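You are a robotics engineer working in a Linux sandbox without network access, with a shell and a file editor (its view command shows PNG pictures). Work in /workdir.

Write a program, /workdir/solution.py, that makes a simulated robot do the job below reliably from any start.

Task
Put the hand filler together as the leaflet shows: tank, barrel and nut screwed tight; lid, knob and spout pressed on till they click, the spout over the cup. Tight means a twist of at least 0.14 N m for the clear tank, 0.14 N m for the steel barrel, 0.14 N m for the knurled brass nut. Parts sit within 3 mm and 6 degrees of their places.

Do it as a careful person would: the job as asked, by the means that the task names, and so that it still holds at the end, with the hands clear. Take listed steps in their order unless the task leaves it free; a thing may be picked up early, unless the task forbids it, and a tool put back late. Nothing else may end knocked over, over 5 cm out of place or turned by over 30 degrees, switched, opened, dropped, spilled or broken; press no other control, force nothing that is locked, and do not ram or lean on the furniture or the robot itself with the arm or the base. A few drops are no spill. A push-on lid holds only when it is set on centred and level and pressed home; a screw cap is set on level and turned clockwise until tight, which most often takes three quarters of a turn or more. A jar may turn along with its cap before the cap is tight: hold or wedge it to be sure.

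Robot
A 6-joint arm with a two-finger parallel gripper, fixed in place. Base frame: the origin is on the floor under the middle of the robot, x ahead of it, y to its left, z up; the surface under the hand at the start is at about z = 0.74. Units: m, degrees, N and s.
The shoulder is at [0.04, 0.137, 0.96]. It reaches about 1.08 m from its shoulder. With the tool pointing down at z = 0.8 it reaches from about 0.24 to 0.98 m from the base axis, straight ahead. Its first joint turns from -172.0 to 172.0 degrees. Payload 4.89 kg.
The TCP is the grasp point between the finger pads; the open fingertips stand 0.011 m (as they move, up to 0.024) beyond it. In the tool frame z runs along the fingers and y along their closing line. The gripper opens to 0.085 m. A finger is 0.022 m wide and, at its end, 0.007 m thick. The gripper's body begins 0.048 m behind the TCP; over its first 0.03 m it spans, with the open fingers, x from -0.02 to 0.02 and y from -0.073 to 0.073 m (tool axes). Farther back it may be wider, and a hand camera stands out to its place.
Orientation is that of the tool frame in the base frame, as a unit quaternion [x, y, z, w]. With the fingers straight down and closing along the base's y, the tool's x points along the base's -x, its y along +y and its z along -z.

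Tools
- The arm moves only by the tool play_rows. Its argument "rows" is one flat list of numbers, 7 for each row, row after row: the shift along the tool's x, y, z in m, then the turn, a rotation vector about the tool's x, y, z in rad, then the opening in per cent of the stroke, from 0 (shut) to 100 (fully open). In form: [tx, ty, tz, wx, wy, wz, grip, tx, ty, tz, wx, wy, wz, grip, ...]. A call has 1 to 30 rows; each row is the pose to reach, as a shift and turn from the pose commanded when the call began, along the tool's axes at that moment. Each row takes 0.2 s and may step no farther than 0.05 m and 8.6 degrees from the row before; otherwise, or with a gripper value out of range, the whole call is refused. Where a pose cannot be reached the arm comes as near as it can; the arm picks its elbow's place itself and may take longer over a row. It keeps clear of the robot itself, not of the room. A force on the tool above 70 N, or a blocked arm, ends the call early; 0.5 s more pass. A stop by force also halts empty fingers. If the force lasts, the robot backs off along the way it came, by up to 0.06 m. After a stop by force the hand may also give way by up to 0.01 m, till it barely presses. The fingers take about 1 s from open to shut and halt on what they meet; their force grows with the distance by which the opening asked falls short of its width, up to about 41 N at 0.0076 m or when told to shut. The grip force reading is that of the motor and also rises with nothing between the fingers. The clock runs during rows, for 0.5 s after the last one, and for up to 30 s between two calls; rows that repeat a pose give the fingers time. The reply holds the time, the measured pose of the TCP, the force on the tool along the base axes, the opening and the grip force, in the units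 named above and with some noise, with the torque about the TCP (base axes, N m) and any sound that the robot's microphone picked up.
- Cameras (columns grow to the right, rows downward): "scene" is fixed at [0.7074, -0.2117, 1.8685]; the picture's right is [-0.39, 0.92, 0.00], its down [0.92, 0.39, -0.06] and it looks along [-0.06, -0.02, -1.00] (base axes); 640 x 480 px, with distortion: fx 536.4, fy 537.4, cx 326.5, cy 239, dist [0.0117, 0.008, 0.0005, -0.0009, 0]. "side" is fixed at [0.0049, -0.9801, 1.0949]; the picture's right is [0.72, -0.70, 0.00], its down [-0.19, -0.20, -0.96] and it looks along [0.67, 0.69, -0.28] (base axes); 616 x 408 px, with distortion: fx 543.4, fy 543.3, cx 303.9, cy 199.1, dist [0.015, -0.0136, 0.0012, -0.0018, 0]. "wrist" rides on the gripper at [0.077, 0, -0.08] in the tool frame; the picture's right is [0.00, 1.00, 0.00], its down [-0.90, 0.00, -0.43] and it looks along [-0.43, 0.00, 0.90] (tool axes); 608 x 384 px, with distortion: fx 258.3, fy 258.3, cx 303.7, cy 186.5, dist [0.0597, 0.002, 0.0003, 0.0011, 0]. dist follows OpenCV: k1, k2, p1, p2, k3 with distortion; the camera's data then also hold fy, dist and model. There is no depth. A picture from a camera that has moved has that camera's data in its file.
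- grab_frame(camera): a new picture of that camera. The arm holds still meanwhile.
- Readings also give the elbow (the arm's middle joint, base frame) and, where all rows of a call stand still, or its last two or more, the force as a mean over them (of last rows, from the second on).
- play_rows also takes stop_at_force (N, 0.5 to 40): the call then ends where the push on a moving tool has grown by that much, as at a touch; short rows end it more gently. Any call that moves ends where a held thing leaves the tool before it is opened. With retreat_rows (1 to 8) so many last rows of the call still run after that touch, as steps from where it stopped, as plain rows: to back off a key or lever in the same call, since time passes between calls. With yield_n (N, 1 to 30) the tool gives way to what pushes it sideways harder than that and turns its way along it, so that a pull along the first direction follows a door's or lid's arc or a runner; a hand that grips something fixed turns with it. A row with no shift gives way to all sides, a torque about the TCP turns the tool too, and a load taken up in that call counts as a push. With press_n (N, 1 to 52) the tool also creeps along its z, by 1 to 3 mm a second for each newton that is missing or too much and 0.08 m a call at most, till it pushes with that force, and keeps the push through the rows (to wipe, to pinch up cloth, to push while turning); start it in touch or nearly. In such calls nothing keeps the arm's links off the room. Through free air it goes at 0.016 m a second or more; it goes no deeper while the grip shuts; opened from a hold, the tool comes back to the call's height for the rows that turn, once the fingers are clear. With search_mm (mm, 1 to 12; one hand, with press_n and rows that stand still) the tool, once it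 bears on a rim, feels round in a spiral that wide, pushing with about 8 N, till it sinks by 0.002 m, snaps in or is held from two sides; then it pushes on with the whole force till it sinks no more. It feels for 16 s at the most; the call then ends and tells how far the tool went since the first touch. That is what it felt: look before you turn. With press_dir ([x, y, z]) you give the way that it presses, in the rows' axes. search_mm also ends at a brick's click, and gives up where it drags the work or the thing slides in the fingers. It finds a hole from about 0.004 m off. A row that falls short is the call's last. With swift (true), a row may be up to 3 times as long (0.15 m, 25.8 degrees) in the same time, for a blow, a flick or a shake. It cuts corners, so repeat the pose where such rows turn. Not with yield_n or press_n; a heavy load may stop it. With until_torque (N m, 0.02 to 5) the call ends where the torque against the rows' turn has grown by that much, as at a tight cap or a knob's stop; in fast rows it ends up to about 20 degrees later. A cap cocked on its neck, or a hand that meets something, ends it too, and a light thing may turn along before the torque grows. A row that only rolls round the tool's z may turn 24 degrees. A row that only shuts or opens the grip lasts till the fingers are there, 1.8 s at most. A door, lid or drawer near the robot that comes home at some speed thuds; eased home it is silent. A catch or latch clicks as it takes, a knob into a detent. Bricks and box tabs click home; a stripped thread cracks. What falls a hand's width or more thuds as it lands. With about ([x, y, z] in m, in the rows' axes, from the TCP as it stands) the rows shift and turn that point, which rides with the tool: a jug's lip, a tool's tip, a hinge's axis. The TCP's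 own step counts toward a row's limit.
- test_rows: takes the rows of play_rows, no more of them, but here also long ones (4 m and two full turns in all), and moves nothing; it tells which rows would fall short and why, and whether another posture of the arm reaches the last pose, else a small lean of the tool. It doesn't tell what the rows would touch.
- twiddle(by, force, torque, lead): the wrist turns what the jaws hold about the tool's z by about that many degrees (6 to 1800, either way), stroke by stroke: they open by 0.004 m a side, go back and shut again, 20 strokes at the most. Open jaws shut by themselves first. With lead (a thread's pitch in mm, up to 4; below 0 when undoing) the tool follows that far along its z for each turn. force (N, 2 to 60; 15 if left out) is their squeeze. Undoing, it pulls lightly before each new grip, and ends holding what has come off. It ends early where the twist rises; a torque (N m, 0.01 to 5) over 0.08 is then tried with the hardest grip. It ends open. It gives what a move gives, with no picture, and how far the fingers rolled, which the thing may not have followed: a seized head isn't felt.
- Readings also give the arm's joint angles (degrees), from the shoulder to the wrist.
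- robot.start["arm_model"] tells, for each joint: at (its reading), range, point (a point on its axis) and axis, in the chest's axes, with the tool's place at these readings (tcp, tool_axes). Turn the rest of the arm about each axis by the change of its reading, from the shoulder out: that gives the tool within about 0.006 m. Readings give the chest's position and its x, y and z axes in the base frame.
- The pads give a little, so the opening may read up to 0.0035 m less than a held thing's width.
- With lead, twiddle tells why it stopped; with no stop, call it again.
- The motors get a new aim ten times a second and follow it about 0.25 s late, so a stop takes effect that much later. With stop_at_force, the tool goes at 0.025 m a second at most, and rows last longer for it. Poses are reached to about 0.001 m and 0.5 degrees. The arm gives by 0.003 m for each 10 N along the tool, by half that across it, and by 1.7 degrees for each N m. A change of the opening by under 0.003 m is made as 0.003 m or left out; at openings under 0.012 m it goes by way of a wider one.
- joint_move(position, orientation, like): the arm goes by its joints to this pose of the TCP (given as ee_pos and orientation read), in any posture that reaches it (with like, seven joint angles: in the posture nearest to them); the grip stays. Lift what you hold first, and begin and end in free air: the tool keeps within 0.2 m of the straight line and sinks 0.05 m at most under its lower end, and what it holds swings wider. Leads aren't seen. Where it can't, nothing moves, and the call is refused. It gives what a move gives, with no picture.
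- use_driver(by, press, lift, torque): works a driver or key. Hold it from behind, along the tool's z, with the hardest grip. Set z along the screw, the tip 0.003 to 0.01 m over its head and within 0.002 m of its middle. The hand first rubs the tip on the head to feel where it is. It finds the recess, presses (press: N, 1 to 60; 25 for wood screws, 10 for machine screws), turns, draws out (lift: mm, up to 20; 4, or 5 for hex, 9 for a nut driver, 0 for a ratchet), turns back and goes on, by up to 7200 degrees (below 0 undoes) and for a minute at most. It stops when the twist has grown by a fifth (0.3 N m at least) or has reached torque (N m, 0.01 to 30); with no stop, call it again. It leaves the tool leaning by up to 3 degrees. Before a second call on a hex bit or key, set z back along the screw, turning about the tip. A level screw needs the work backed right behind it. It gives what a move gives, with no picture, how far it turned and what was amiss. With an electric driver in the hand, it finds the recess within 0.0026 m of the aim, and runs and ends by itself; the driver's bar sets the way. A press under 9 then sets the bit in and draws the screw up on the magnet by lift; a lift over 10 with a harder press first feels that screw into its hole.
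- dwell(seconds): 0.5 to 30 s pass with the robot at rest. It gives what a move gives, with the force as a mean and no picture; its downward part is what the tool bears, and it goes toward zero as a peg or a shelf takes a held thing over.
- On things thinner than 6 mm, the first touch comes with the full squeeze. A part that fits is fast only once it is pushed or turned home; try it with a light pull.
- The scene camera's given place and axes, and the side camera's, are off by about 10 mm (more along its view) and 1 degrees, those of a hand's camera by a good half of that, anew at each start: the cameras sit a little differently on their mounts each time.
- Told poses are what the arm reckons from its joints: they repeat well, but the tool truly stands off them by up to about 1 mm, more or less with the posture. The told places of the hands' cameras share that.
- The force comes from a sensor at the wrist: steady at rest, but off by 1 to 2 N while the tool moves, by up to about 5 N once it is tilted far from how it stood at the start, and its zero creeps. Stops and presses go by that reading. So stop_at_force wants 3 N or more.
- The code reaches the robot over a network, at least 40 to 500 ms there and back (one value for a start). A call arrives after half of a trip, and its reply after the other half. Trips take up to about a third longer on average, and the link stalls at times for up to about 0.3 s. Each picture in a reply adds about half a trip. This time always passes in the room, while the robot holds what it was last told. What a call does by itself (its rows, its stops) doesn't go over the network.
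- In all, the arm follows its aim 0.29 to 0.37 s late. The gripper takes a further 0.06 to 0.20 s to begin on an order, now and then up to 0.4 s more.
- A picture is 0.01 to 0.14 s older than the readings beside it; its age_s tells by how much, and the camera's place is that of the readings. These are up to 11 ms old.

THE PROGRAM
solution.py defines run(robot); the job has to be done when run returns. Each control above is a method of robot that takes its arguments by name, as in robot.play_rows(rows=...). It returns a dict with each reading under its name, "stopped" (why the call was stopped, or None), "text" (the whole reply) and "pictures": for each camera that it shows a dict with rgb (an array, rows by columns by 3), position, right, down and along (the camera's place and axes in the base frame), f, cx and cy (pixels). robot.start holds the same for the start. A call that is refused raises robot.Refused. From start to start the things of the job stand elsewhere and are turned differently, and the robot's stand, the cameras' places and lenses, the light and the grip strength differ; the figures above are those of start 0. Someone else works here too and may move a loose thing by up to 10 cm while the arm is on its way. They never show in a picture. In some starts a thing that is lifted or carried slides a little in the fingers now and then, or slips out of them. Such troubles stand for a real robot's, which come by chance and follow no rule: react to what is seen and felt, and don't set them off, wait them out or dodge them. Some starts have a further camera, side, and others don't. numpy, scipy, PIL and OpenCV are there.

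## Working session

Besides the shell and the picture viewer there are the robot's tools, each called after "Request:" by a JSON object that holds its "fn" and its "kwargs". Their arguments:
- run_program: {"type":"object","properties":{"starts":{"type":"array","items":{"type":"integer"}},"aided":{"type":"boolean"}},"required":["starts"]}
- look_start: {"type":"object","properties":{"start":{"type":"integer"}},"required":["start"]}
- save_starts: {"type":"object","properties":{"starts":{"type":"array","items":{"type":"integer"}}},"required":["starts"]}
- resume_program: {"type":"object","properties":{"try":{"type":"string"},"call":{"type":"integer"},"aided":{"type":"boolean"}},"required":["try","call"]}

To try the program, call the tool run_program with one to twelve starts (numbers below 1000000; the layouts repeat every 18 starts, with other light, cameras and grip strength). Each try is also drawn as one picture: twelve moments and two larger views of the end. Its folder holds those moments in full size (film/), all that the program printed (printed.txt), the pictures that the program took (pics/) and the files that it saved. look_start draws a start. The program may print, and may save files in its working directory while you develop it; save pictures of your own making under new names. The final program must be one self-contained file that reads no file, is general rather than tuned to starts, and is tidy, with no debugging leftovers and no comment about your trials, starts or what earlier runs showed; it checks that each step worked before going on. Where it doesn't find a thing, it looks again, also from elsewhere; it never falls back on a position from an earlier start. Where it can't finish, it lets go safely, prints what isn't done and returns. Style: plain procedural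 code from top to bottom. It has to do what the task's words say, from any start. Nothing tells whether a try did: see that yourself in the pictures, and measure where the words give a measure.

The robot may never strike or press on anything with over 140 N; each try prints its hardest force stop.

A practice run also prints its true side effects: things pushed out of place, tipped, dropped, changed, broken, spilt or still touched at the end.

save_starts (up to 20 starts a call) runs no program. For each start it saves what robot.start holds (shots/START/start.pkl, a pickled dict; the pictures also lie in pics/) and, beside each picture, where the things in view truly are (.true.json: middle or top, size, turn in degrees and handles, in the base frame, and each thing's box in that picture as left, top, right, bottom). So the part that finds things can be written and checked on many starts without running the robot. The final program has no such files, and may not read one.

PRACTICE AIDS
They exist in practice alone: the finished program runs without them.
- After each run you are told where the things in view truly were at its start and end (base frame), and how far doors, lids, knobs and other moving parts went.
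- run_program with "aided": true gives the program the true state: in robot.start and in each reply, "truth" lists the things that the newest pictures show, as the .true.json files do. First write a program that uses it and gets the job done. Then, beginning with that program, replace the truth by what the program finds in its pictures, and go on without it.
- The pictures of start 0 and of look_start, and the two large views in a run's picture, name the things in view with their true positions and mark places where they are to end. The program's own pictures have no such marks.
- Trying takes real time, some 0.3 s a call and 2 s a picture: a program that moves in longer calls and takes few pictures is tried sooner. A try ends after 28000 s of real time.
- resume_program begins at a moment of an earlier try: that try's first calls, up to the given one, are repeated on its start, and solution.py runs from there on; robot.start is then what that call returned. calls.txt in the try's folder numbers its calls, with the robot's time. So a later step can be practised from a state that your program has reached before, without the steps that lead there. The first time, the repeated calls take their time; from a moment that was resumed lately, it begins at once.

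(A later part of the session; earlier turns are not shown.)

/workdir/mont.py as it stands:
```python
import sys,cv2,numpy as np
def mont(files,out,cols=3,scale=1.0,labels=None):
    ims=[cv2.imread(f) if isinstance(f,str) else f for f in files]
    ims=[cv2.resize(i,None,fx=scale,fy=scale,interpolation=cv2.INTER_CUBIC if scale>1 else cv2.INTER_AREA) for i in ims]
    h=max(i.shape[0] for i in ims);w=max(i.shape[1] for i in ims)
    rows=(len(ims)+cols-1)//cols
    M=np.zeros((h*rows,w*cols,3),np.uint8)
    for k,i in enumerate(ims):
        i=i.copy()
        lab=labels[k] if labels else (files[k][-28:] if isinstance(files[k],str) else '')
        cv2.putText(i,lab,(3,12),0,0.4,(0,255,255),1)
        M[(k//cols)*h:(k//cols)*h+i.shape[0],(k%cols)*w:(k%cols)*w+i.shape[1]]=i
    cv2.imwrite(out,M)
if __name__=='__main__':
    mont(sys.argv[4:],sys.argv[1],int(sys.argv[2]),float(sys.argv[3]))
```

```bash
cd /workdir; python3 mont.py v/a.png 3 1 shots/{1,2,3,4,5,6,7,8,9}/pics/000_side.png; python3 - <<'E'
import pickle,numpy as np
np.set_printoptions(precision=3,suppress=True)
for s in range(18):
    d=pickle.load(open(f'shots/{s}/start.pkl','rb'))
    print(s,d['ee_pos'],d['orientation'],d['joint angles'],d['chest position'],d['chest axes'][0],list(d['pictures']))
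    for c,p in d['pictures'].items():
        print('     ',c,p['position'],p['along'],p['f'],p['rgb'].shape,p['dist'])
E
```

```text
0 [0.5218, 0.2033, 1.0424] [0.001, 1.0, 0.001, -0.001] [8.3, 1.0, 0.0, 103.8, 104.8, 89.9, 8.4] [0.0001, 0.0, 0.9598] [1.0, -0.0004, 0.0] ['scene', 'wrist', 'side']
      scene [ 0.707 -0.212  1.869] [-0.057 -0.024 -0.998] 536.4 (480, 640, 3) [ 0.012  0.008  0.001 -0.001  0.   ]
      wrist [0.445 0.203 1.122] [ 0.429  0.001 -0.903] 258.3 (384, 608, 3) [0.06  0.002 0.    0.001 0.   ]
      side [ 0.005 -0.98   1.095] [ 0.671  0.688 -0.276] 543.4 (408, 616, 3) [ 0.015 -0.014  0.001 -0.002  0.   ]
1 [0.5322, 0.1753, 1.035] [0.0, 1.0, 0.0, 0.0] [5.0, 1.2, 0.0, 104.8, 106.0, 90.0, 4.9] [0.0, 0.0, 0.96] [1.0, -0.0002, 0.0] ['scene', 'wrist', 'side']
      scene [0.475 0.19  1.831] [-0.129  0.326 -0.936] 579.2 (480, 640, 3) [ 0.012  0.008  0.001 -0.001  0.   ]
      wrist [0.455 0.175 1.114] [ 0.43  -0.003 -0.903] 258.3 (384, 608, 3) [0.06  0.002 0.    0.001 0.   ]
      side [ 1.056 -0.118  1.175] [-0.65   0.682 -0.337] 543.4 (408, 616, 3) [ 0.015 -0.014  0.001 -0.002  0.   ]
2 [0.27, 0.354, 1.0564] [-0.001, 1.0, 0.0, 0.0] [40.3, -12.9, 0.0, 114.1, 101.1, 90.0, 40.2] [0.0001, -0.0002, 0.96] [1.0, 0.0002, 0.0] ['scene', 'wrist', 'side']
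      scene [0.355 0.108 1.829] [ 0.265  0.302 -0.916] 630.7 (480, 640, 3) [ 0.012  0.008  0.001 -0.001  0.   ]
      wrist [0.193 0.354 1.135] [ 0.43   0.001 -0.903] 258.3 (384, 608, 3) [0.06  0.002 0.    0.001 0.   ]
      side [-0.208  0.971  1.067] [ 0.839 -0.494 -0.226] 554.2 (408, 616, 3) [ 0.015 -0.014  0.001 -0.002  0.   ]
3 [-0.0327, 0.5083, 1.046] [0.0, 1.0, 0.0, 0.0] [85.3, 2.5, 0.0, 101.7, 104.3, 90.0, 85.3] [0.0001, 0.0, 0.9601] [1.0, -0.0002, 0.0] ['scene', 'wrist', 'side']
      scene [0.296 0.444 1.859] [ 0.133  0.136 -0.982] 478.6 (480, 640, 3) [ 0.012  0.008  0.001 -0.001  0.   ]
      wrist [-0.11   0.508  1.126] [ 0.431  0.    -0.902] 258.3 (384, 608, 3) [0.06  0.002 0.    0.001 0.   ]
      side [1.216 0.21  1.263] [-0.808  0.376 -0.454] 523.7 (408, 616, 3) [ 0.015 -0.014  0.001 -0.002  0.   ]
4 [0.5335, -0.355, 1.0276] [0.0, 1.0, 0.0, 0.0] [-49.9, 13.4, 0.0, 92.0, 105.4, 90.0, -49.9] [0.0, 0.0, 0.9599] [1.0, 0.0, 0.0] ['scene', 'wrist', 'side']
      scene [ 0.813 -0.643  2.146] [-0.189  0.287 -0.939] 564.3 (480, 640, 3) [ 0.012  0.008  0.001 -0.001  0.   ]
      wrist [ 0.457 -0.355  1.107] [ 0.43   0.    -0.903] 258.3 (384, 608, 3) [0.06  0.002 0.    0.001 0.   ]
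      side [ 0.155 -1.07   1.238] [ 0.422  0.775 -0.47 ] 459.7 (408, 616, 3) [ 0.015 -0.014  0.001 -0.002  0.   ]
5 [0.5703, -0.122, 1.0424] [0.0, 1.0, 0.001, 0.001] [-28.3, 3.8, 0.0, 101.0, 104.7, 89.8, -28.3] [-0.0001, 0.0001, 0.9599] [1.0, 0.0, 0.0] ['scene', 'wrist', 'side']
      scene [ 0.809 -0.126  2.143] [-0.194 -0.105 -0.975] 647.7 (480, 640, 3) [ 0.012  0.008  0.001 -0.001  0.   ]
      wrist [ 0.493 -0.122  1.121] [ 0.432  0.001 -0.902] 258.3 (384, 608, 3) [0.06  0.002 0.    0.001 0.   ]
      side [ 0.204 -1.059  1.059] [ 0.485  0.845 -0.223] 554.2 (408, 616, 3) [ 0.015 -0.014  0.001 -0.002  0.   ]
6 [-0.0626, 0.474, 1.0768] [0.0, 1.0, 0.001, 0.0] [88.6, -2.1, 0.0, 101.8, 99.8, 90.0, 88.6] [-0.0, -0.0001, 0.96] [1.0, -0.0002, 0.0] ['scene', 'wrist', 'side']
      scene [0.41  0.642 1.821] [-0.084 -0.123 -0.989] 500.9 (480, 640, 3) [ 0.012  0.008  0.001 -0.001  0.   ]
      wrist [-0.139  0.474  1.156] [ 0.431  0.001 -0.902] 258.3 (384, 608, 3) [0.06  0.002 0.    0.001 0.   ]
      side [ 1.21  -0.23   1.347] [-0.675  0.62  -0.4  ] 554.2 (408, 616, 3) [ 0.015 -0.014  0.001 -0.002  0.   ]
7 [0.5509, -0.2675, 1.0026] [0.0, 1.0, 0.0, 0.0] [-42.4, 10.1, 0.0, 99.9, 110.0, 90.0, -42.4] [-0.0, 0.0001, 0.9601] [1.0, 0.0, 0.0] ['scene', 'wrist', 'side']
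      scene [ 0.261 -0.365  2.159] [ 0.289  0.008 -0.957] 647.7 (480, 640, 3) [ 0.012  0.008  0.001 -0.001  0.   ]
      wrist [ 0.474 -0.267  1.082] [ 0.431 -0.    -0.902] 258.3 (384, 608, 3) [0.06  0.002 0.    0.001 0.   ]
      side [ 0.181 -1.15   1.099] [ 0.502  0.816 -0.287] 529.0 (408, 616, 3) [ 0.015 -0.014  0.001 -0.002  0.   ]
8 [0.3964, -0.3932, 1.0809] [-0.001, 1.0, 0.0, -0.001] [-64.4, 1.7, 0.0, 97.4, 99.1, 90.1, -64.5] [-0.0, -0.0, 0.96] [1.0, 0.0, 0.0] ['scene', 'wrist', 'side']
      scene [0.293 0.143 1.897] [ 0.266 -0.26  -0.928] 494.5 (480, 640, 3) [ 0.012  0.008  0.001 -0.001  0.   ]
      wrist [ 0.32  -0.393  1.16 ] [ 0.428  0.001 -0.904] 258.3 (384, 608, 3) [0.06  0.002 0.    0.001 0.   ]
      side [ 0.167 -1.074  1.146] [ 0.433  0.84  -0.328] 538.8 (408, 616, 3) [ 0.015 -0.014  0.001 -0.002  0.   ]
9 [0.6308, 0.0213, 1.0953] [0.0, 1.0, 0.0, 0.0] [-11.4, 8.9, 0.0, 87.4, 96.2, 90.0, -11.4] [-0.0, -0.0, 0.96] [1.0, 0.0, 0.0] ['scene', 'wrist', 'side']
      scene [ 0.206 -0.343  1.789] [ 0.39   0.025 -0.921] 556.9 (480, 640, 3) [ 0.012  0.008  0.001 -0.001  0.   ]
      wrist [0.554 0.021 1.174] [ 0.43  -0.    -0.903] 258.3 (384, 608, 3) [0.06  0.002 0.    0.001 0.   ]
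      side [ 0.071 -1.061  1.172] [ 0.573  0.728 -0.377] 489.7 (408, 616, 3) [ 0.015 -0.014  0.001 -0.002  0.   ]
10 [0.3022, -0.3387, 1.0027] [0.0, 1.0, -0.001, 0.0] [-73.2, -10.1, 0.0, 120.1, 110.0, 90.0, -73.2] [-0.0001, 0.0001, 0.96] [1.0, 0.0, 0.0] ['scene', 'wrist', 'side']
      scene [ 0.21  -0.203  1.749] [ 0.367 -0.061 -0.928] 545.6 (480, 640, 3) [ 0.012  0.008  0.001 -0.001  0.   ]
      wrist [ 0.225 -0.338  1.082] [ 0.429 -0.    -0.903] 258.3 (384, 608, 3) [0.06  0.002 0.    0.001 0.   ]
      side [0.233 0.557 1.206] [ 0.445 -0.804 -0.395] 554.2 (408, 616, 3) [ 0.015 -0.014  0.001 -0.002  0.   ]
11 [0.2488, -0.5026, 1.0945] [0.0, 1.0, -0.001, 0.0] [-83.9, 4.1, 0.0, 92.8, 97.0, 90.0, -83.8] [0.0, 0.0001, 0.9599] [1.0, 0.0, 0.0] ['scene', 'wrist', 'side']
      scene [ 0.244 -0.458  1.74 ] [ 0.356  0.166 -0.92 ] 561.7 (480, 640, 3) [ 0.012  0.008  0.001 -0.001  0.   ]
      wrist [ 0.172 -0.502  1.174] [ 0.43  -0.002 -0.903] 258.3 (384, 608, 3) [0.06  0.002 0.    0.001 0.   ]
      side [ 0.134 -1.101  1.053] [ 0.532  0.821 -0.209] 554.2 (408, 616, 3) [ 0.015 -0.014  0.001 -0.002  0.   ]
12 [0.3623, -0.3269, 0.9976] [0.0, 1.0, 0.0, 0.0] [-64.8, -5.4, 0.0, 116.9, 111.5, 90.0, -64.8] [-0.0001, -0.0001, 0.9598] [1.0, 0.0, 0.0] ['scene', 'wrist', 'side']
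      scene [ 0.653 -0.095  1.824] [-0.11   0.006 -0.994] 529.7 (480, 640, 3) [ 0.012  0.008  0.001 -0.001  0.   ]
      wrist [ 0.285 -0.327  1.076] [ 0.43   0.001 -0.903] 258.3 (384, 608, 3) [0.06  0.002 0.    0.001 0.   ]
      side [0.287 0.597 1.247] [ 0.381 -0.803 -0.458] 506.3 (408, 616, 3) [ 0.015 -0.014  0.001 -0.002  0.   ]
13 [0.5522, 0.0971, 0.9999] [-0.001, 1.0, -0.001, 0.001] [-4.3, 2.4, 0.0, 109.0, 111.5, 90.1, -4.4] [0.0, -0.0, 0.96] [1.0, 0.0002, 0.0] ['scene', 'wrist', 'side']
      scene [0.584 0.024 1.816] [ 0.06   0.174 -0.983] 545.1 (480, 640, 3) [ 0.012  0.008  0.001 -0.001  0.   ]
      wrist [0.475 0.097 1.079] [ 0.432  0.    -0.902] 258.3 (384, 608, 3) [0.06  0.002 0.    0.001 0.   ]
      side [-0.125  0.392  1.288] [ 0.848 -0.125 -0.515] 480.1 (408, 616, 3) [ 0.015 -0.014  0.001 -0.002  0.   ]
14 [0.5347, 0.1882, 1.0842] [0.0, 1.0, 0.0, 0.0] [6.4, 0.7, 0.0, 97.9, 98.6, 90.0, 6.4] [0.0, 0.0, 0.96] [1.0, 0.0, 0.0] ['scene', 'wrist', 'side']
      scene [ 0.419 -0.047  1.791] [ 0.289 -0.21  -0.934] 620.8 (480, 640, 3) [ 0.012  0.008  0.001 -0.001  0.   ]
      wrist [0.458 0.188 1.163] [ 0.431  0.001 -0.902] 258.3 (384, 608, 3) [0.06  0.002 0.    0.001 0.   ]
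      side [0.344 0.588 1.115] [ 0.413 -0.855 -0.314] 554.2 (408, 616, 3) [ 0.015 -0.014  0.001 -0.002  0.   ]
15 [0.5345, 0.0295, 1.0957] [0.001, 1.0, 0.0, 0.001] [-12.8, -4.5, 0.0, 101.3, 96.8, 90.0, -12.8] [-0.0, -0.0, 0.9601] [1.0, -0.0004, 0.0] ['scene', 'wrist', 'side']
      scene [ 0.184 -0.527  2.151] [ 0.281  0.147 -0.949] 647.7 (480, 640, 3) [ 0.012  0.008  0.001 -0.001  0.   ]
      wrist [0.458 0.029 1.175] [ 0.433  0.001 -0.901] 258.3 (384, 608, 3) [0.06  0.002 0.    0.001 0.   ]
      side [ 0.179 -1.034  1.268] [ 0.411  0.783 -0.466] 476.9 (408, 616, 3) [ 0.015 -0.014  0.001 -0.002  0.   ]
16 [0.5431, 0.1733, 1.0028] [0.0, 1.0, 0.0, 0.0] [4.6, 3.9, 0.0, 106.9, 110.8, 90.0, 4.6] [0.0, 0.0001, 0.9601] [1.0, 0.0, 0.0] ['scene', 'wrist', 'side']
      scene [0.292 0.274 1.847] [ 0.045  0.226 -0.973] 611.7 (480, 640, 3) [ 0.012  0.008  0.001 -0.001  0.   ]
      wrist [0.469 0.173 1.075] [ 0.43   0.001 -0.903] 258.3 (384, 608, 3) [0.06  0.002 0.    0.001 0.   ]
      side [-0.785  0.024  1.306] [ 0.831  0.442 -0.338] 554.2 (408, 616, 3) [ 0.015 -0.014  0.001 -0.002  0.   ]
17 [0.2295, -0.604, 1.018] [0.0, 1.0, -0.001, 0.0] [-86.7, 18.4, 0.0, 86.9, 105.4, 90.0, -86.6] [0.0, 0.0001, 0.96] [1.0, 0.0, 0.0] ['scene', 'wrist', 'side']
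      scene [ 0.332 -0.397  1.803] [ 0.27   0.09  -0.959] 563.3 (480, 640, 3) [ 0.012  0.008  0.001 -0.001  0.   ]
      wrist [ 0.152 -0.604  1.097] [ 0.43  -0.001 -0.903] 258.3 (384, 608, 3) [0.06  0.002 0.    0.001 0.   ]
      side [ 0.31  -1.17   1.167] [ 0.376  0.853 -0.361] 514.3 (408, 616, 3) [ 0.015 -0.014  0.001 -0.002  0.   ]
```

View /workdir/v/a.png

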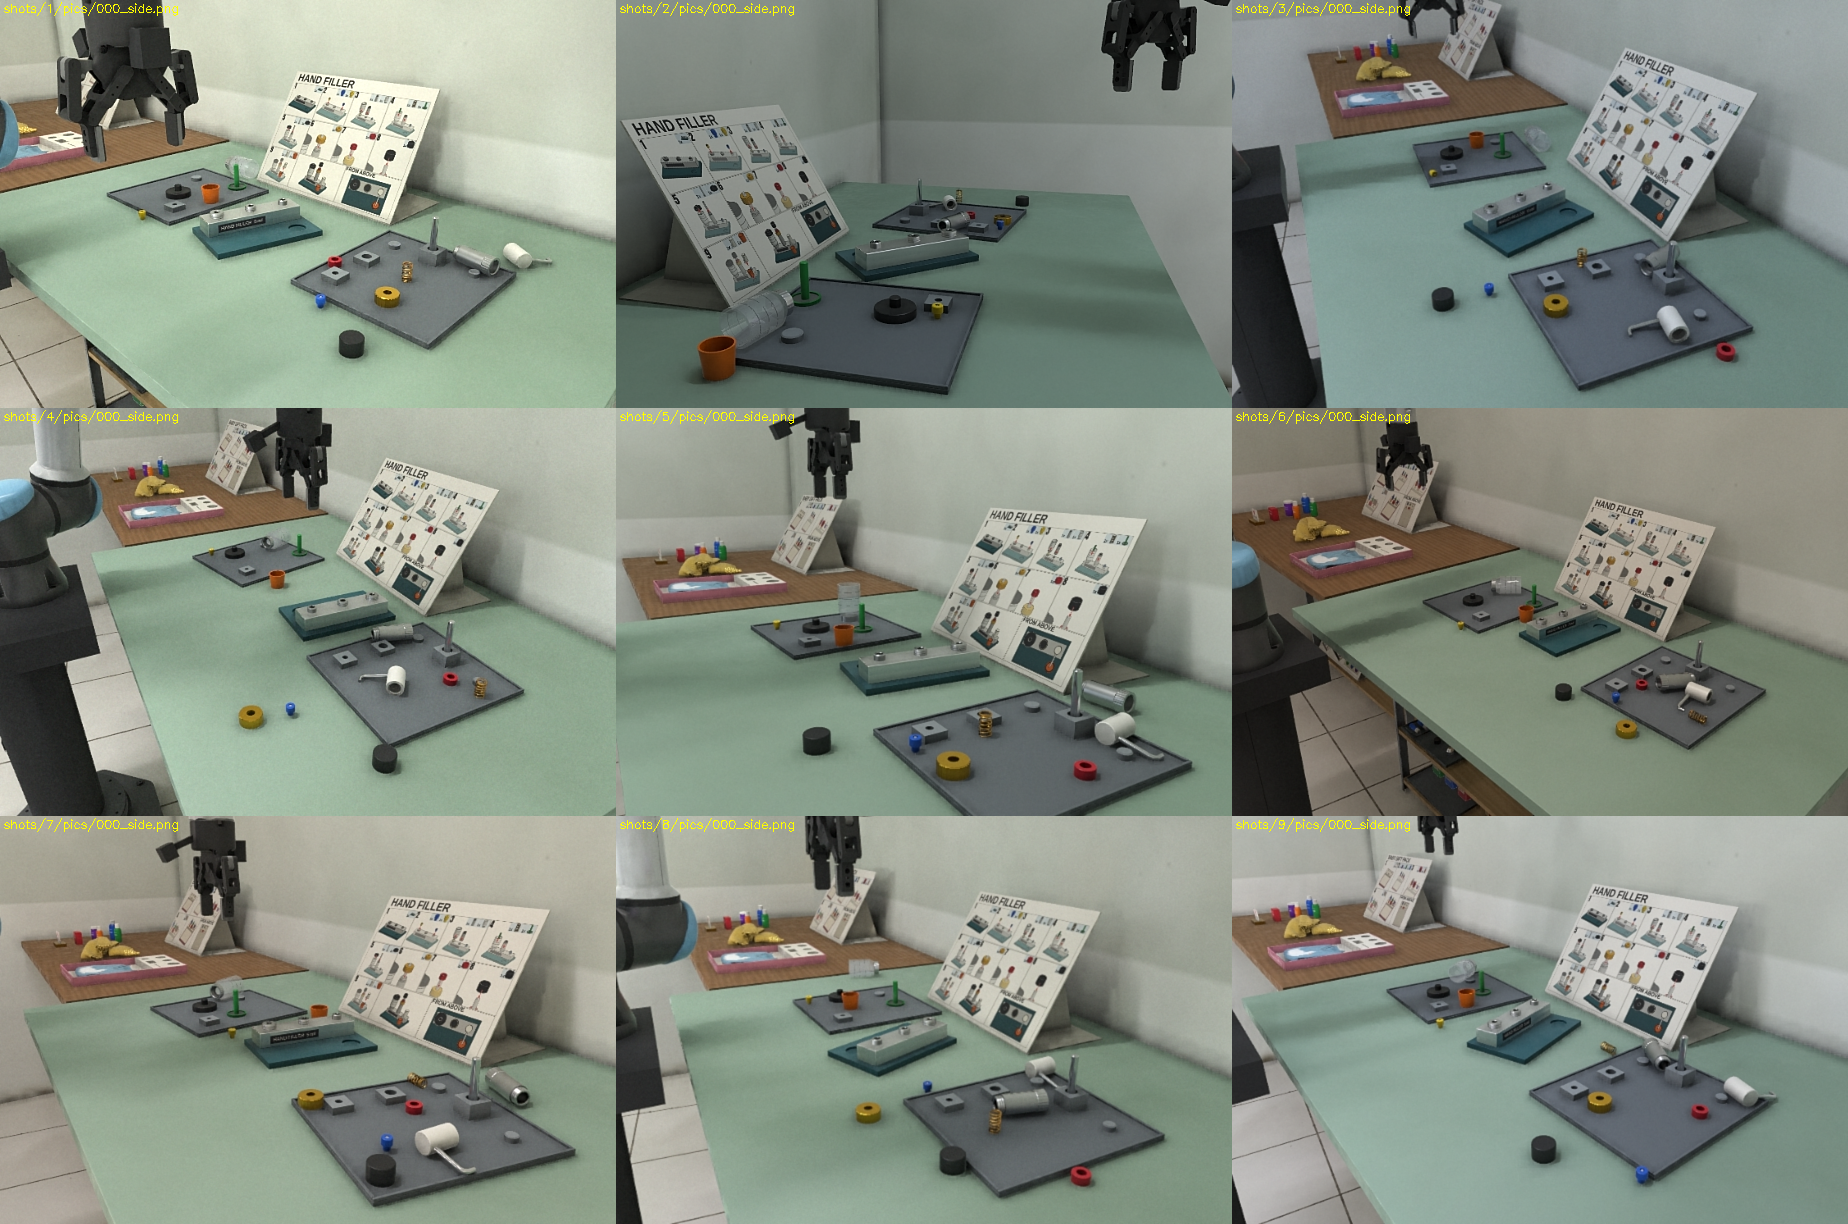

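```bash
cd /workdir; mkdir -p dev; cat > dev/lib0.py <<'E'
import numpy as np, cv2, pickle, time
from scipy.spatial.transform import Rotation as Rot
np.set_printoptions(precision=4,suppress=True,linewidth=200)
S={}
def note(r):
    S['r']=r; S['p']=np.array(r['ee_pos']); S['R']=Rot.from_quat(r['orientation']).as_matrix()
    if 'truth' in r:
        for t in r['truth']: S['T'][t['name']]=t
    return r
def begin(robot):
    S['robot']=robot; S['T']={}; note(robot.start); S['cp']=S['p'].copy(); S['cR']=S['R'].copy(); S['g']=100*min(1,robot.start['finger_gap']/0.085)
    S['n']=0
def down(yaw=0,pitch=0):
    # camera side points to -heading; the camera looks toward heading yaw
    return Rot.from_euler('z',yaw,degrees=True).as_matrix()@Rot.from_euler('y',-pitch,degrees=True).as_matrix()@np.diag([-1.,1,-1])
def move(p=None,R=None,g=None,step=0.045,turn=8.0,hold=1,**kw):
    p=S['cp'] if p is None else np.array(p,float); R=S['cR'] if R is None else R
    g=S['g'] if g is None else g
    p0,R0=S['cp'].copy(),S['cR'].copy()
    w=Rot.from_matrix(R0.T@R).as_rotvec()
    n=int(max(1,np.ceil(np.linalg.norm(p-p0)/step),np.ceil(np.degrees(np.linalg.norm(w))/turn)))
    P=[(p0+(p-p0)*k/n,R0@Rot.from_rotvec(w*k/n).as_matrix()) for k in range(1,n+1)]+[(p,R)]*hold
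    for i in range(0,len(P),30):
        rows=[]
        for q,Q in P[i:i+30]:
            rows+=list(S['cR'].T@(q-S['cp']))+list(Rot.from_matrix(S['cR'].T@Q).as_rotvec())+[g]
        r=note(S['robot'].play_rows(rows=[float(x) for x in rows],**kw))
        S['cp'],S['cR']=q,Q; S['g']=g
        if r['stopped']:
            print('STOPPED',r['stopped']); S['cp'],S['cR']=S['p'].copy(),S['R'].copy(); break
    return r
def snap(name,cam='wrist'):
    r=note(S['robot'].grab_frame(camera=cam))
    pic=r['pictures'][cam]
    S['n']+=1
    cv2.imwrite('%02d_%s.png'%(S['n'],name),pic['rgb'][:,:,::-1])
    d=dict(pic); d['p']=S['p']; d['R']=S['R']; d['truth']=r.get('truth'); d['gap']=r['finger_gap']
    pickle.dump(d,open('%02d_%s.pkl'%(S['n'],name),'wb'))
    return pic
CAMP=np.array([0.077,0,-0.08]); CAMA=np.array([-0.43,0,0.903])
def aim(target,dist,R):
    return np.array(target)-R@CAMA*dist-R@CAMP
E
cat dev/lib0.py > solution.py; cat >> solution.py <<'E'
def run(robot):
    begin(robot)
    print(robot.start.keys())
    r=move(S['p']+[0,0,0.02]); print(r['text']); print(r.keys(), r.get('pictures',{}).keys())
    R=down(-2,36)
    ctr=np.array([0.885,-0.263,0.873]); u=np.array([-0.035,-1,0]); v=np.array([0.47,-0.016,0.883])
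    move(aim(ctr,0.30,R),R); snap('all')
    for b in (0.07,-0.01,-0.06):
        for a in (-0.15,-0.05,0.05,0.15):
            RR=R if b>-0.05 else down(-2,25)
            p=aim(ctr+u*a+v*(b-0.01),0.165,RR)
            r=move(p,RR); print(p,S['p'],r['joint angles'])
            snap('leaf')
    move(aim(ctr,0.30,R),R)
    print(r['text'])
    for n,t in S['T'].items(): print(t)
E
```

```text
(no output)
```

Request:
{"fn": "run_program", "kwargs": {"starts": [5], "aided": true}}

```text
start 5: the program crashed; ended at 3 s after 3 calls; force stops 0; side effects: none; picture: runs/002_start5/film.png
truly, at the start (base frame, m): filler foot middle [0.658, -0.262, 0.766], turned 174.0 degrees; yellow valve middle [0.531, 0.112, 0.755], turned 153.0 degrees; blue valve middle [0.513, -0.52, 0.755], turned 31.0 degrees; green strainer middle [0.688, 0.013, 0.776], turned -67.0 degrees; brass spring middle [0.612, -0.526, 0.761], turned -70.0 degrees; piston middle [0.718, -0.575, 0.789], turned -90.0 degrees; red stop ring middle [0.647, -0.661, 0.752], turned -11.0 degrees; orange drip cup middle [0.612, -0.066, 0.764], turned 144.0 degrees; clear tank middle [0.701, 0.111, 0.788], turned -87.0 degrees; black tank lid middle [0.602, 0.064, 0.759], turned -72.0 degrees; steel barrel middle [0.831, -0.527, 0.756], turned 3.0 degrees; knurled brass nut middle [0.525, -0.583, 0.754], turned 83.0 degrees; black palm knob middle [0.418, -0.444, 0.751], turned 107.0 degrees; white spout middle [0.748, -0.642, 0.756], turned -81.0 degrees; filler parts board middle [0.634, 0.042, 0.749], turned -87.0 degrees; hand filler leaflet middle [0.909, -0.263, 0.873], turned -92.0 degrees
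truly, at the end (base frame, m): filler foot middle [0.658, -0.262, 0.766], turned 174.0 degrees; yellow valve middle [0.531, 0.112, 0.755], turned 153.0 degrees; blue valve middle [0.513, -0.52, 0.755], turned 31.0 degrees; green strainer middle [0.688, 0.013, 0.776], turned -67.0 degrees; brass spring middle [0.612, -0.526, 0.761], turned -70.0 degrees; piston middle [0.718, -0.575, 0.789], turned -90.0 degrees; red stop ring middle [0.647, -0.661, 0.752], turned -11.0 degrees; orange drip cup middle [0.612, -0.066, 0.764], turned 144.0 degrees; clear tank middle [0.701, 0.111, 0.788], turned -87.0 degrees; black tank lid middle [0.602, 0.064, 0.759], turned -72.0 degrees; steel barrel middle [0.831, -0.527, 0.756], turned 3.0 degrees; knurled brass nut middle [0.525, -0.583, 0.754], turned 83.0 degrees; black palm knob middle [0.418, -0.444, 0.751], turned 107.0 degrees; white spout middle [0.748, -0.642, 0.756], turned -81.0 degrees; hand filler leaflet middle [0.909, -0.263, 0.873], turned -92.0 degrees; filler parts board middle [0.634, 0.042, 0.749], turned -87.0 degrees
dict_keys(['stopped', 'text', 'clock', 'ee_pos', 'orientation', 'force', 'wrist_torque', 'finger_gap', 'grasp_force', 'joint angles', 'elbow', 'chest position', 'chest axes', 'truth', 'pictures', 'arm_model'])
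clock: 1.1
ee_pos: [0.5705, -0.1221, 1.0627]
orientation: [0.0, 1.0, 0.001, 0.001]
force: [-0.7, 0.3, -0.2]
wrist_torque: [-0.03, -0.09, -0.03]
finger_gap: 0.0853
grasp_force: 0.0
joint angles: [-28.3, 3.1, 0.0, 98.6, 101.8, 89.8, -28.3]
elbow: [0.084, -0.005, 1.384]
joints allow a turn about the tool's z of: [200.0, -140.0]
chest position: [-0.0001, 0.0001, 0.9599]
chest axes: [[1.0, 0.0, 0.0], [0.0, 1.0, 0.0], [0.0, 0.0, 1.0]]
dict_keys(['stopped', 'text', 'clock', 'ee_pos', 'orientation', 'force', 'wrist_torque', 'finger_gap', 'grasp_force', 'joint angles', 'elbow', "joints allow a turn about the tool's z of", 'chest position', 'chest axes', 'truth', 'pictures']) dict_keys([])
Traceback (most recent call last):
  File "solution.py", line 49, in run
    move(aim(ctr,0.30,R),R); snap('all')
                             ~~~~^^^^^^^
  File "solution.py", line 33, in snap
    r=note(S['robot'].grab_frame(camera=cam))
  File "solution.py", line 6, in note
    S['r']=r; S['p']=np.array(r['ee_pos']); S['R']=Rot.from_quat(r['orientation']).as_matrix()
                              ~^^^^^^^^^^
KeyError: 'ee_pos'
```

```bash
cd /workdir; python3 - <<'E'
s=open('dev/lib0.py').read()
s=s.replace("    S['r']=r; S['p']=np.array(r['ee_pos']); S['R']=Rot.from_quat(r['orientation']).as_matrix()\n","    if 'ee_pos' in r: S['r']=r; S['p']=np.array(r['ee_pos']); S['R']=Rot.from_quat(r['orientation']).as_matrix()\n")
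s=s.replace("d['gap']=r['finger_gap']","d['gap']=S['r']['finger_gap']; d['text']=r['text']")
open('dev/lib0.py','w').write(s)
t=open('solution.py').read()
open('solution.py','w').write(s+t[t.index('def run('):])
E
ls runs/002_start5; cat runs/002_start5/calls.txt
```

```text
calls.txt
film
film.png
pics
printed.txt
solution.py
1 1.1 s play_rows
2 3.0 s play_rows
3 3.1 s grab_frame
```

Request:
{"fn": "run_program", "kwargs": {"starts": [5], "aided": true}}

```text
start 5: the program ran to its end; ended at 28 s after 28 calls; force stops 0; side effects: none; picture: runs/003_start5/film.png
truly, at the start (base frame, m): filler foot middle [0.658, -0.262, 0.766], turned 174.0 degrees; yellow valve middle [0.531, 0.112, 0.755], turned 153.0 degrees; blue valve middle [0.513, -0.52, 0.755], turned 31.0 degrees; green strainer middle [0.688, 0.013, 0.776], turned -67.0 degrees; brass spring middle [0.612, -0.526, 0.761], turned -70.0 degrees; piston middle [0.718, -0.575, 0.789], turned -90.0 degrees; red stop ring middle [0.647, -0.661, 0.752], turned -11.0 degrees; orange drip cup middle [0.612, -0.066, 0.764], turned 144.0 degrees; clear tank middle [0.701, 0.111, 0.788], turned -87.0 degrees; black tank lid middle [0.602, 0.064, 0.759], turned -72.0 degrees; steel barrel middle [0.831, -0.527, 0.756], turned 3.0 degrees; knurled brass nut middle [0.525, -0.583, 0.754], turned 83.0 degrees; black palm knob middle [0.418, -0.444, 0.751], turned 107.0 degrees; white spout middle [0.748, -0.642, 0.756], turned -81.0 degrees; filler parts board middle [0.634, 0.042, 0.749], turned -87.0 degrees; hand filler leaflet middle [0.909, -0.263, 0.873], turned -92.0 degrees
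truly, at the end (base frame, m): filler foot middle [0.658, -0.262, 0.766], turned 174.0 degrees; yellow valve middle [0.531, 0.112, 0.755], turned 153.0 degrees; blue valve middle [0.513, -0.52, 0.755], turned 31.0 degrees; green strainer middle [0.688, 0.013, 0.776], turned -67.0 degrees; brass spring middle [0.612, -0.526, 0.761], turned -70.0 degrees; piston middle [0.718, -0.575, 0.789], turned -90.0 degrees; red stop ring middle [0.647, -0.661, 0.752], turned -11.0 degrees; orange drip cup middle [0.612, -0.066, 0.764], turned 144.0 degrees; clear tank middle [0.701, 0.111, 0.788], turned -87.0 degrees; black tank lid middle [0.602, 0.064, 0.759], turned -72.0 degrees; steel barrel middle [0.831, -0.527, 0.756], turned 3.0 degrees; knurled brass nut middle [0.525, -0.583, 0.754], turned 83.0 degrees; black palm knob middle [0.418, -0.444, 0.751], turned 107.0 degrees; white spout middle [0.748, -0.642, 0.756], turned -81.0 degrees; hand filler leaflet middle [0.909, -0.263, 0.873], turned -92.0 degrees; filler parts board middle [0.634, 0.042, 0.749], turned -87.0 degrees
[0.0001, 1.0, 0.0], [0.0, 0.0, 1.0]]
{'name': 'filler foot', 'centre': [0.658, -0.262, 0.766], 'size': [0.22, 0.14, 0.052], 'yaw': 174.0, 'tilt': 0, 'foot_top_z': [0.74, 0.792]}
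{'name': 'yellow valve', 'centre': [0.531, 0.112, 0.755], 'size': [0.015, 0.015, 0.019], 'yaw': 153.0, 'tilt': 0, 'foot_top_z': [0.746, 0.765]}
{'name': 'blue valve', 'centre': [0.513, -0.52, 0.755], 'size': [0.015, 0.015, 0.019], 'yaw': 31.0, 'tilt': 0, 'foot_top_z': [0.746, 0.765]}
{'name': 'green strainer', 'centre': [0.688, 0.013, 0.776], 'size': [0.045, 0.045, 0.06], 'yaw': -67.0, 'tilt': 0, 'foot_top_z': [0.746, 0.805]}
{'name': 'brass spring', 'centre': [0.612, -0.526, 0.761], 'size': [0.017, 0.017, 0.03], 'yaw': -70.0, 'tilt': 0, 'foot_top_z': [0.746, 0.776]}
{'name': 'piston', 'centre': [0.718, -0.575, 0.789], 'size': [0.018, 0.018, 0.082], 'yaw': -90.0, 'tilt': 0, 'foot_top_z': [0.748, 0.83]}
{'name': 'red stop ring', 'centre': [0.647, -0.661, 0.752], 'size': [0.024, 0.024, 0.012], 'yaw': -11.0, 'tilt': 0, 'foot_top_z': [0.746, 0.758]}
{'name': 'orange drip cup', 'centre': [0.612, -0.066, 0.764], 'size': [0.04, 0.04, 0.036], 'yaw': 144.0, 'tilt': 0, 'foot_top_z': [0.746, 0.782]}
{'name': 'clear tank', 'centre': [0.701, 0.111, 0.788], 'size': [0.052, 0.052, 0.085], 'yaw': -87.0, 'tilt': 0, 'foot_top_z': [0.746, 0.831]}
{'name': 'black tank lid', 'centre': [0.602, 0.064, 0.759], 'size': [0.059, 0.059, 0.026], 'yaw': -72.0, 'tilt': 0, 'foot_top_z': [0.746, 0.772]}
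{'name': 'steel barrel', 'centre': [0.831, -0.527, 0.756], 'size': [0.033, 0.033, 0.077], 'yaw': 3.0, 'tilt': 91, 'foot_top_z': [0.734, 0.778]}
{'name': 'knurled brass nut', 'centre': [0.525, -0.583, 0.754], 'size': [0.038, 0.038, 0.016], 'yaw': 83.0, 'tilt': 0, 'foot_top_z': [0.746, 0.762]}
{'name': 'black palm knob', 'centre': [0.418, -0.444, 0.751], 'size': [0.034, 0.034, 0.022], 'yaw': 107.0, 'tilt': 0, 'foot_top_z': [0.74, 0.762]}
{'name': 'white spout', 'centre': [0.748, -0.642, 0.756], 'size': [0.03, 0.081, 0.045], 'yaw': -81.0, 'tilt': 90, 'foot_top_z': [0.733, 0.778]}
{'name': 'filler parts board', 'centre': [0.634, 0.042, 0.749], 'size': [0.26, 0.28, 0.018], 'yaw': -87.0, 'tilt': 0, 'foot_top_z': [0.74, 0.758]}
{'name': 'hand filler leaflet', 'centre': [0.909, -0.263, 0.873], 'size': [0.42, 0.193, 0.265], 'yaw': -92.0, 'tilt': 0, 'foot_top_z': [0.74, 1.005]}
{'name': 'filler fittings board', 'centre': [0.633, -0.575, 0.755], 'size': [0.26, 0.28, 0.03], 'yaw': -90.0, 'tilt': 0, 'foot_top_z': [0.74, 0.77]}
```

```bash
cd /workdir; ls runs/003_start5 runs/003_start5/pics; head -30 runs/003_start5/printed.txt; python3 - <<'E'
import cv2,glob
from mont import mont
fs=sorted(glob.glob('runs/003_start5/*_leaf.png'))
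if not fs: fs=sorted(glob.glob('*_leaf.png'))
ims=[cv2.imread(f)[40:290,170:440] for f in fs]
mont(ims[:4],'v/a.png',2,3.4); mont(ims[4:8],'v/b.png',2,3.4); mont(ims[8:],'v/c.png',2,3.4)
E
```

```text
runs/003_start5:
01_all.pkl
01_all.png
02_leaf.pkl
02_leaf.png
03_leaf.pkl
03_leaf.png
04_leaf.pkl
04_leaf.png
05_leaf.pkl
05_leaf.png
06_leaf.pkl
06_leaf.png
07_leaf.pkl
07_leaf.png
08_leaf.pkl
08_leaf.png
09_leaf.pkl
09_leaf.png
10_leaf.pkl
10_leaf.png
11_leaf.pkl
11_leaf.png
12_leaf.pkl
12_leaf.png
13_leaf.pkl
13_leaf.png
calls.txt
film
film.png
pics
printed.txt
solution.py

runs/003_start5/pics:
000_scene.json
000_scene.png
000_side.json
000_side.png
000_wrist.json
000_wrist.png
003_wrist.json
003_wrist.png
005_wrist.json
005_wrist.png
008_wrist.json
008_wrist.png
010_wrist.json
010_wrist.png
012_wrist.json
012_wrist.png
015_wrist.json
015_wrist.png
017_wrist.json
017_wrist.png
019_wrist.json
019_wrist.png
022_wrist.json
022_wrist.png
024_wrist.json
024_wrist.png
026_wrist.json
026_wrist.png
029_wrist.json
029_wrist.png
031_wrist.json
031_wrist.png
dict_keys(['stopped', 'text', 'clock', 'ee_pos', 'orientation', 'force', 'wrist_torque', 'finger_gap', 'grasp_force', 'joint angles', 'elbow', 'chest position', 'chest axes', 'truth', 'pictures', 'arm_model'])
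clock: 1.1
ee_pos: [0.5705, -0.1221, 1.0625]
orientation: [0.0, 1.0, 0.001, 0.001]
force: [-0.6, 0.4, -0.2]
wrist_torque: [-0.03, -0.06, -0.02]
finger_gap: 0.0853
grasp_force: 0.0
joint angles: [-28.3, 3.2, 0.0, 98.6, 101.8, 89.8, -28.3]
elbow: [0.084, -0.005, 1.384]
joints allow a turn about the tool's z of: [200.0, -140.0]
chest position: [-0.0001, 0.0001, 0.9599]
chest axes: [[1.0, 0.0, 0.0], [0.0, 1.0, 0.0], [0.0, 0.0, 1.0]]
dict_keys(['stopped', 'text', 'clock', 'ee_pos', 'orientation', 'force', 'wrist_torque', 'finger_gap', 'grasp_force', 'joint angles', 'elbow', "joints allow a turn about the tool's z of", 'chest position', 'chest axes', 'truth', 'pictures']) dict_keys([])
[ 0.8828 -0.1127  0.9854] [ 0.8826 -0.1128  0.9855] [-20.2, 35.4, 0.0, 82.2, 152.1, 79.4, -15.1]
[ 0.8793 -0.2127  0.9854] [ 0.8796 -0.2131  0.9854] [-28.0, 37.6, 0.0, 78.2, 148.9, 75.0, -21.7]
[ 0.8758 -0.3127  0.9854] [ 0.8752 -0.3131  0.9848] [-35.0, 41.4, 0.0, 71.2, 143.8, 71.3, -27.9]
[ 0.8723 -0.4127  0.9854] [ 0.872  -0.4131  0.9848] [-41.2, 47.2, 0.0, 60.2, 136.8, 68.2, -33.6]
[ 0.8452 -0.1114  0.9147] [ 0.8451 -0.1112  0.9145] [-21.2, 36.4, 0.0, 92.9, 163.7, 78.8, -16.0]
[ 0.8417 -0.2114  0.9147] [ 0.8414 -0.2115  0.9139] [-29.4, 38.2, 0.0, 89.2, 160.2, 74.3, -22.9]
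[ 0.8382 -0.3114  0.9147] [ 0.8379 -0.3117  0.9145] [-36.7, 41.6, 0.0, 82.4, 154.8, 70.5, -29.4]
[ 0.8347 -0.4114  0.9147] [ 0.8348 -0.4103  0.9145] [-42.9, 46.6, 0.0, 72.4, 147.7, 67.3, -35.2]
[ 0.8337 -0.1111  0.8763] [ 0.8339 -0.1104  0.8762] [-20.4, 38.4, 0.0, 89.0, 151.4, 82.4, -16.7]
[ 0.8302 -0.2111  0.8763] [ 0.8302 -0.2108  0.876 ] [-28.3, 40.3, 0.0, 85.2, 148.3, 79.2, -24.0]
[ 0.8267 -0.3111  0.8763] [ 0.8265 -0.3113  0.8765] [-35.4, 43.7, 0.0, 78.3, 143.4, 76.6, -30.8]
[ 0.8232 -0.4111  0.8763] [ 0.8229 -0.411   0.876 ] [-41.6, 49.0, 0.0, 67.9, 136.6, 74.3, -36.9]
clock: 26.2
ee_pos: [0.8229, -0.411, 0.876]
orientation: [0.017, 0.976, -0.004, 0.216]
force: [0.2, -0.5, -1.5]
```

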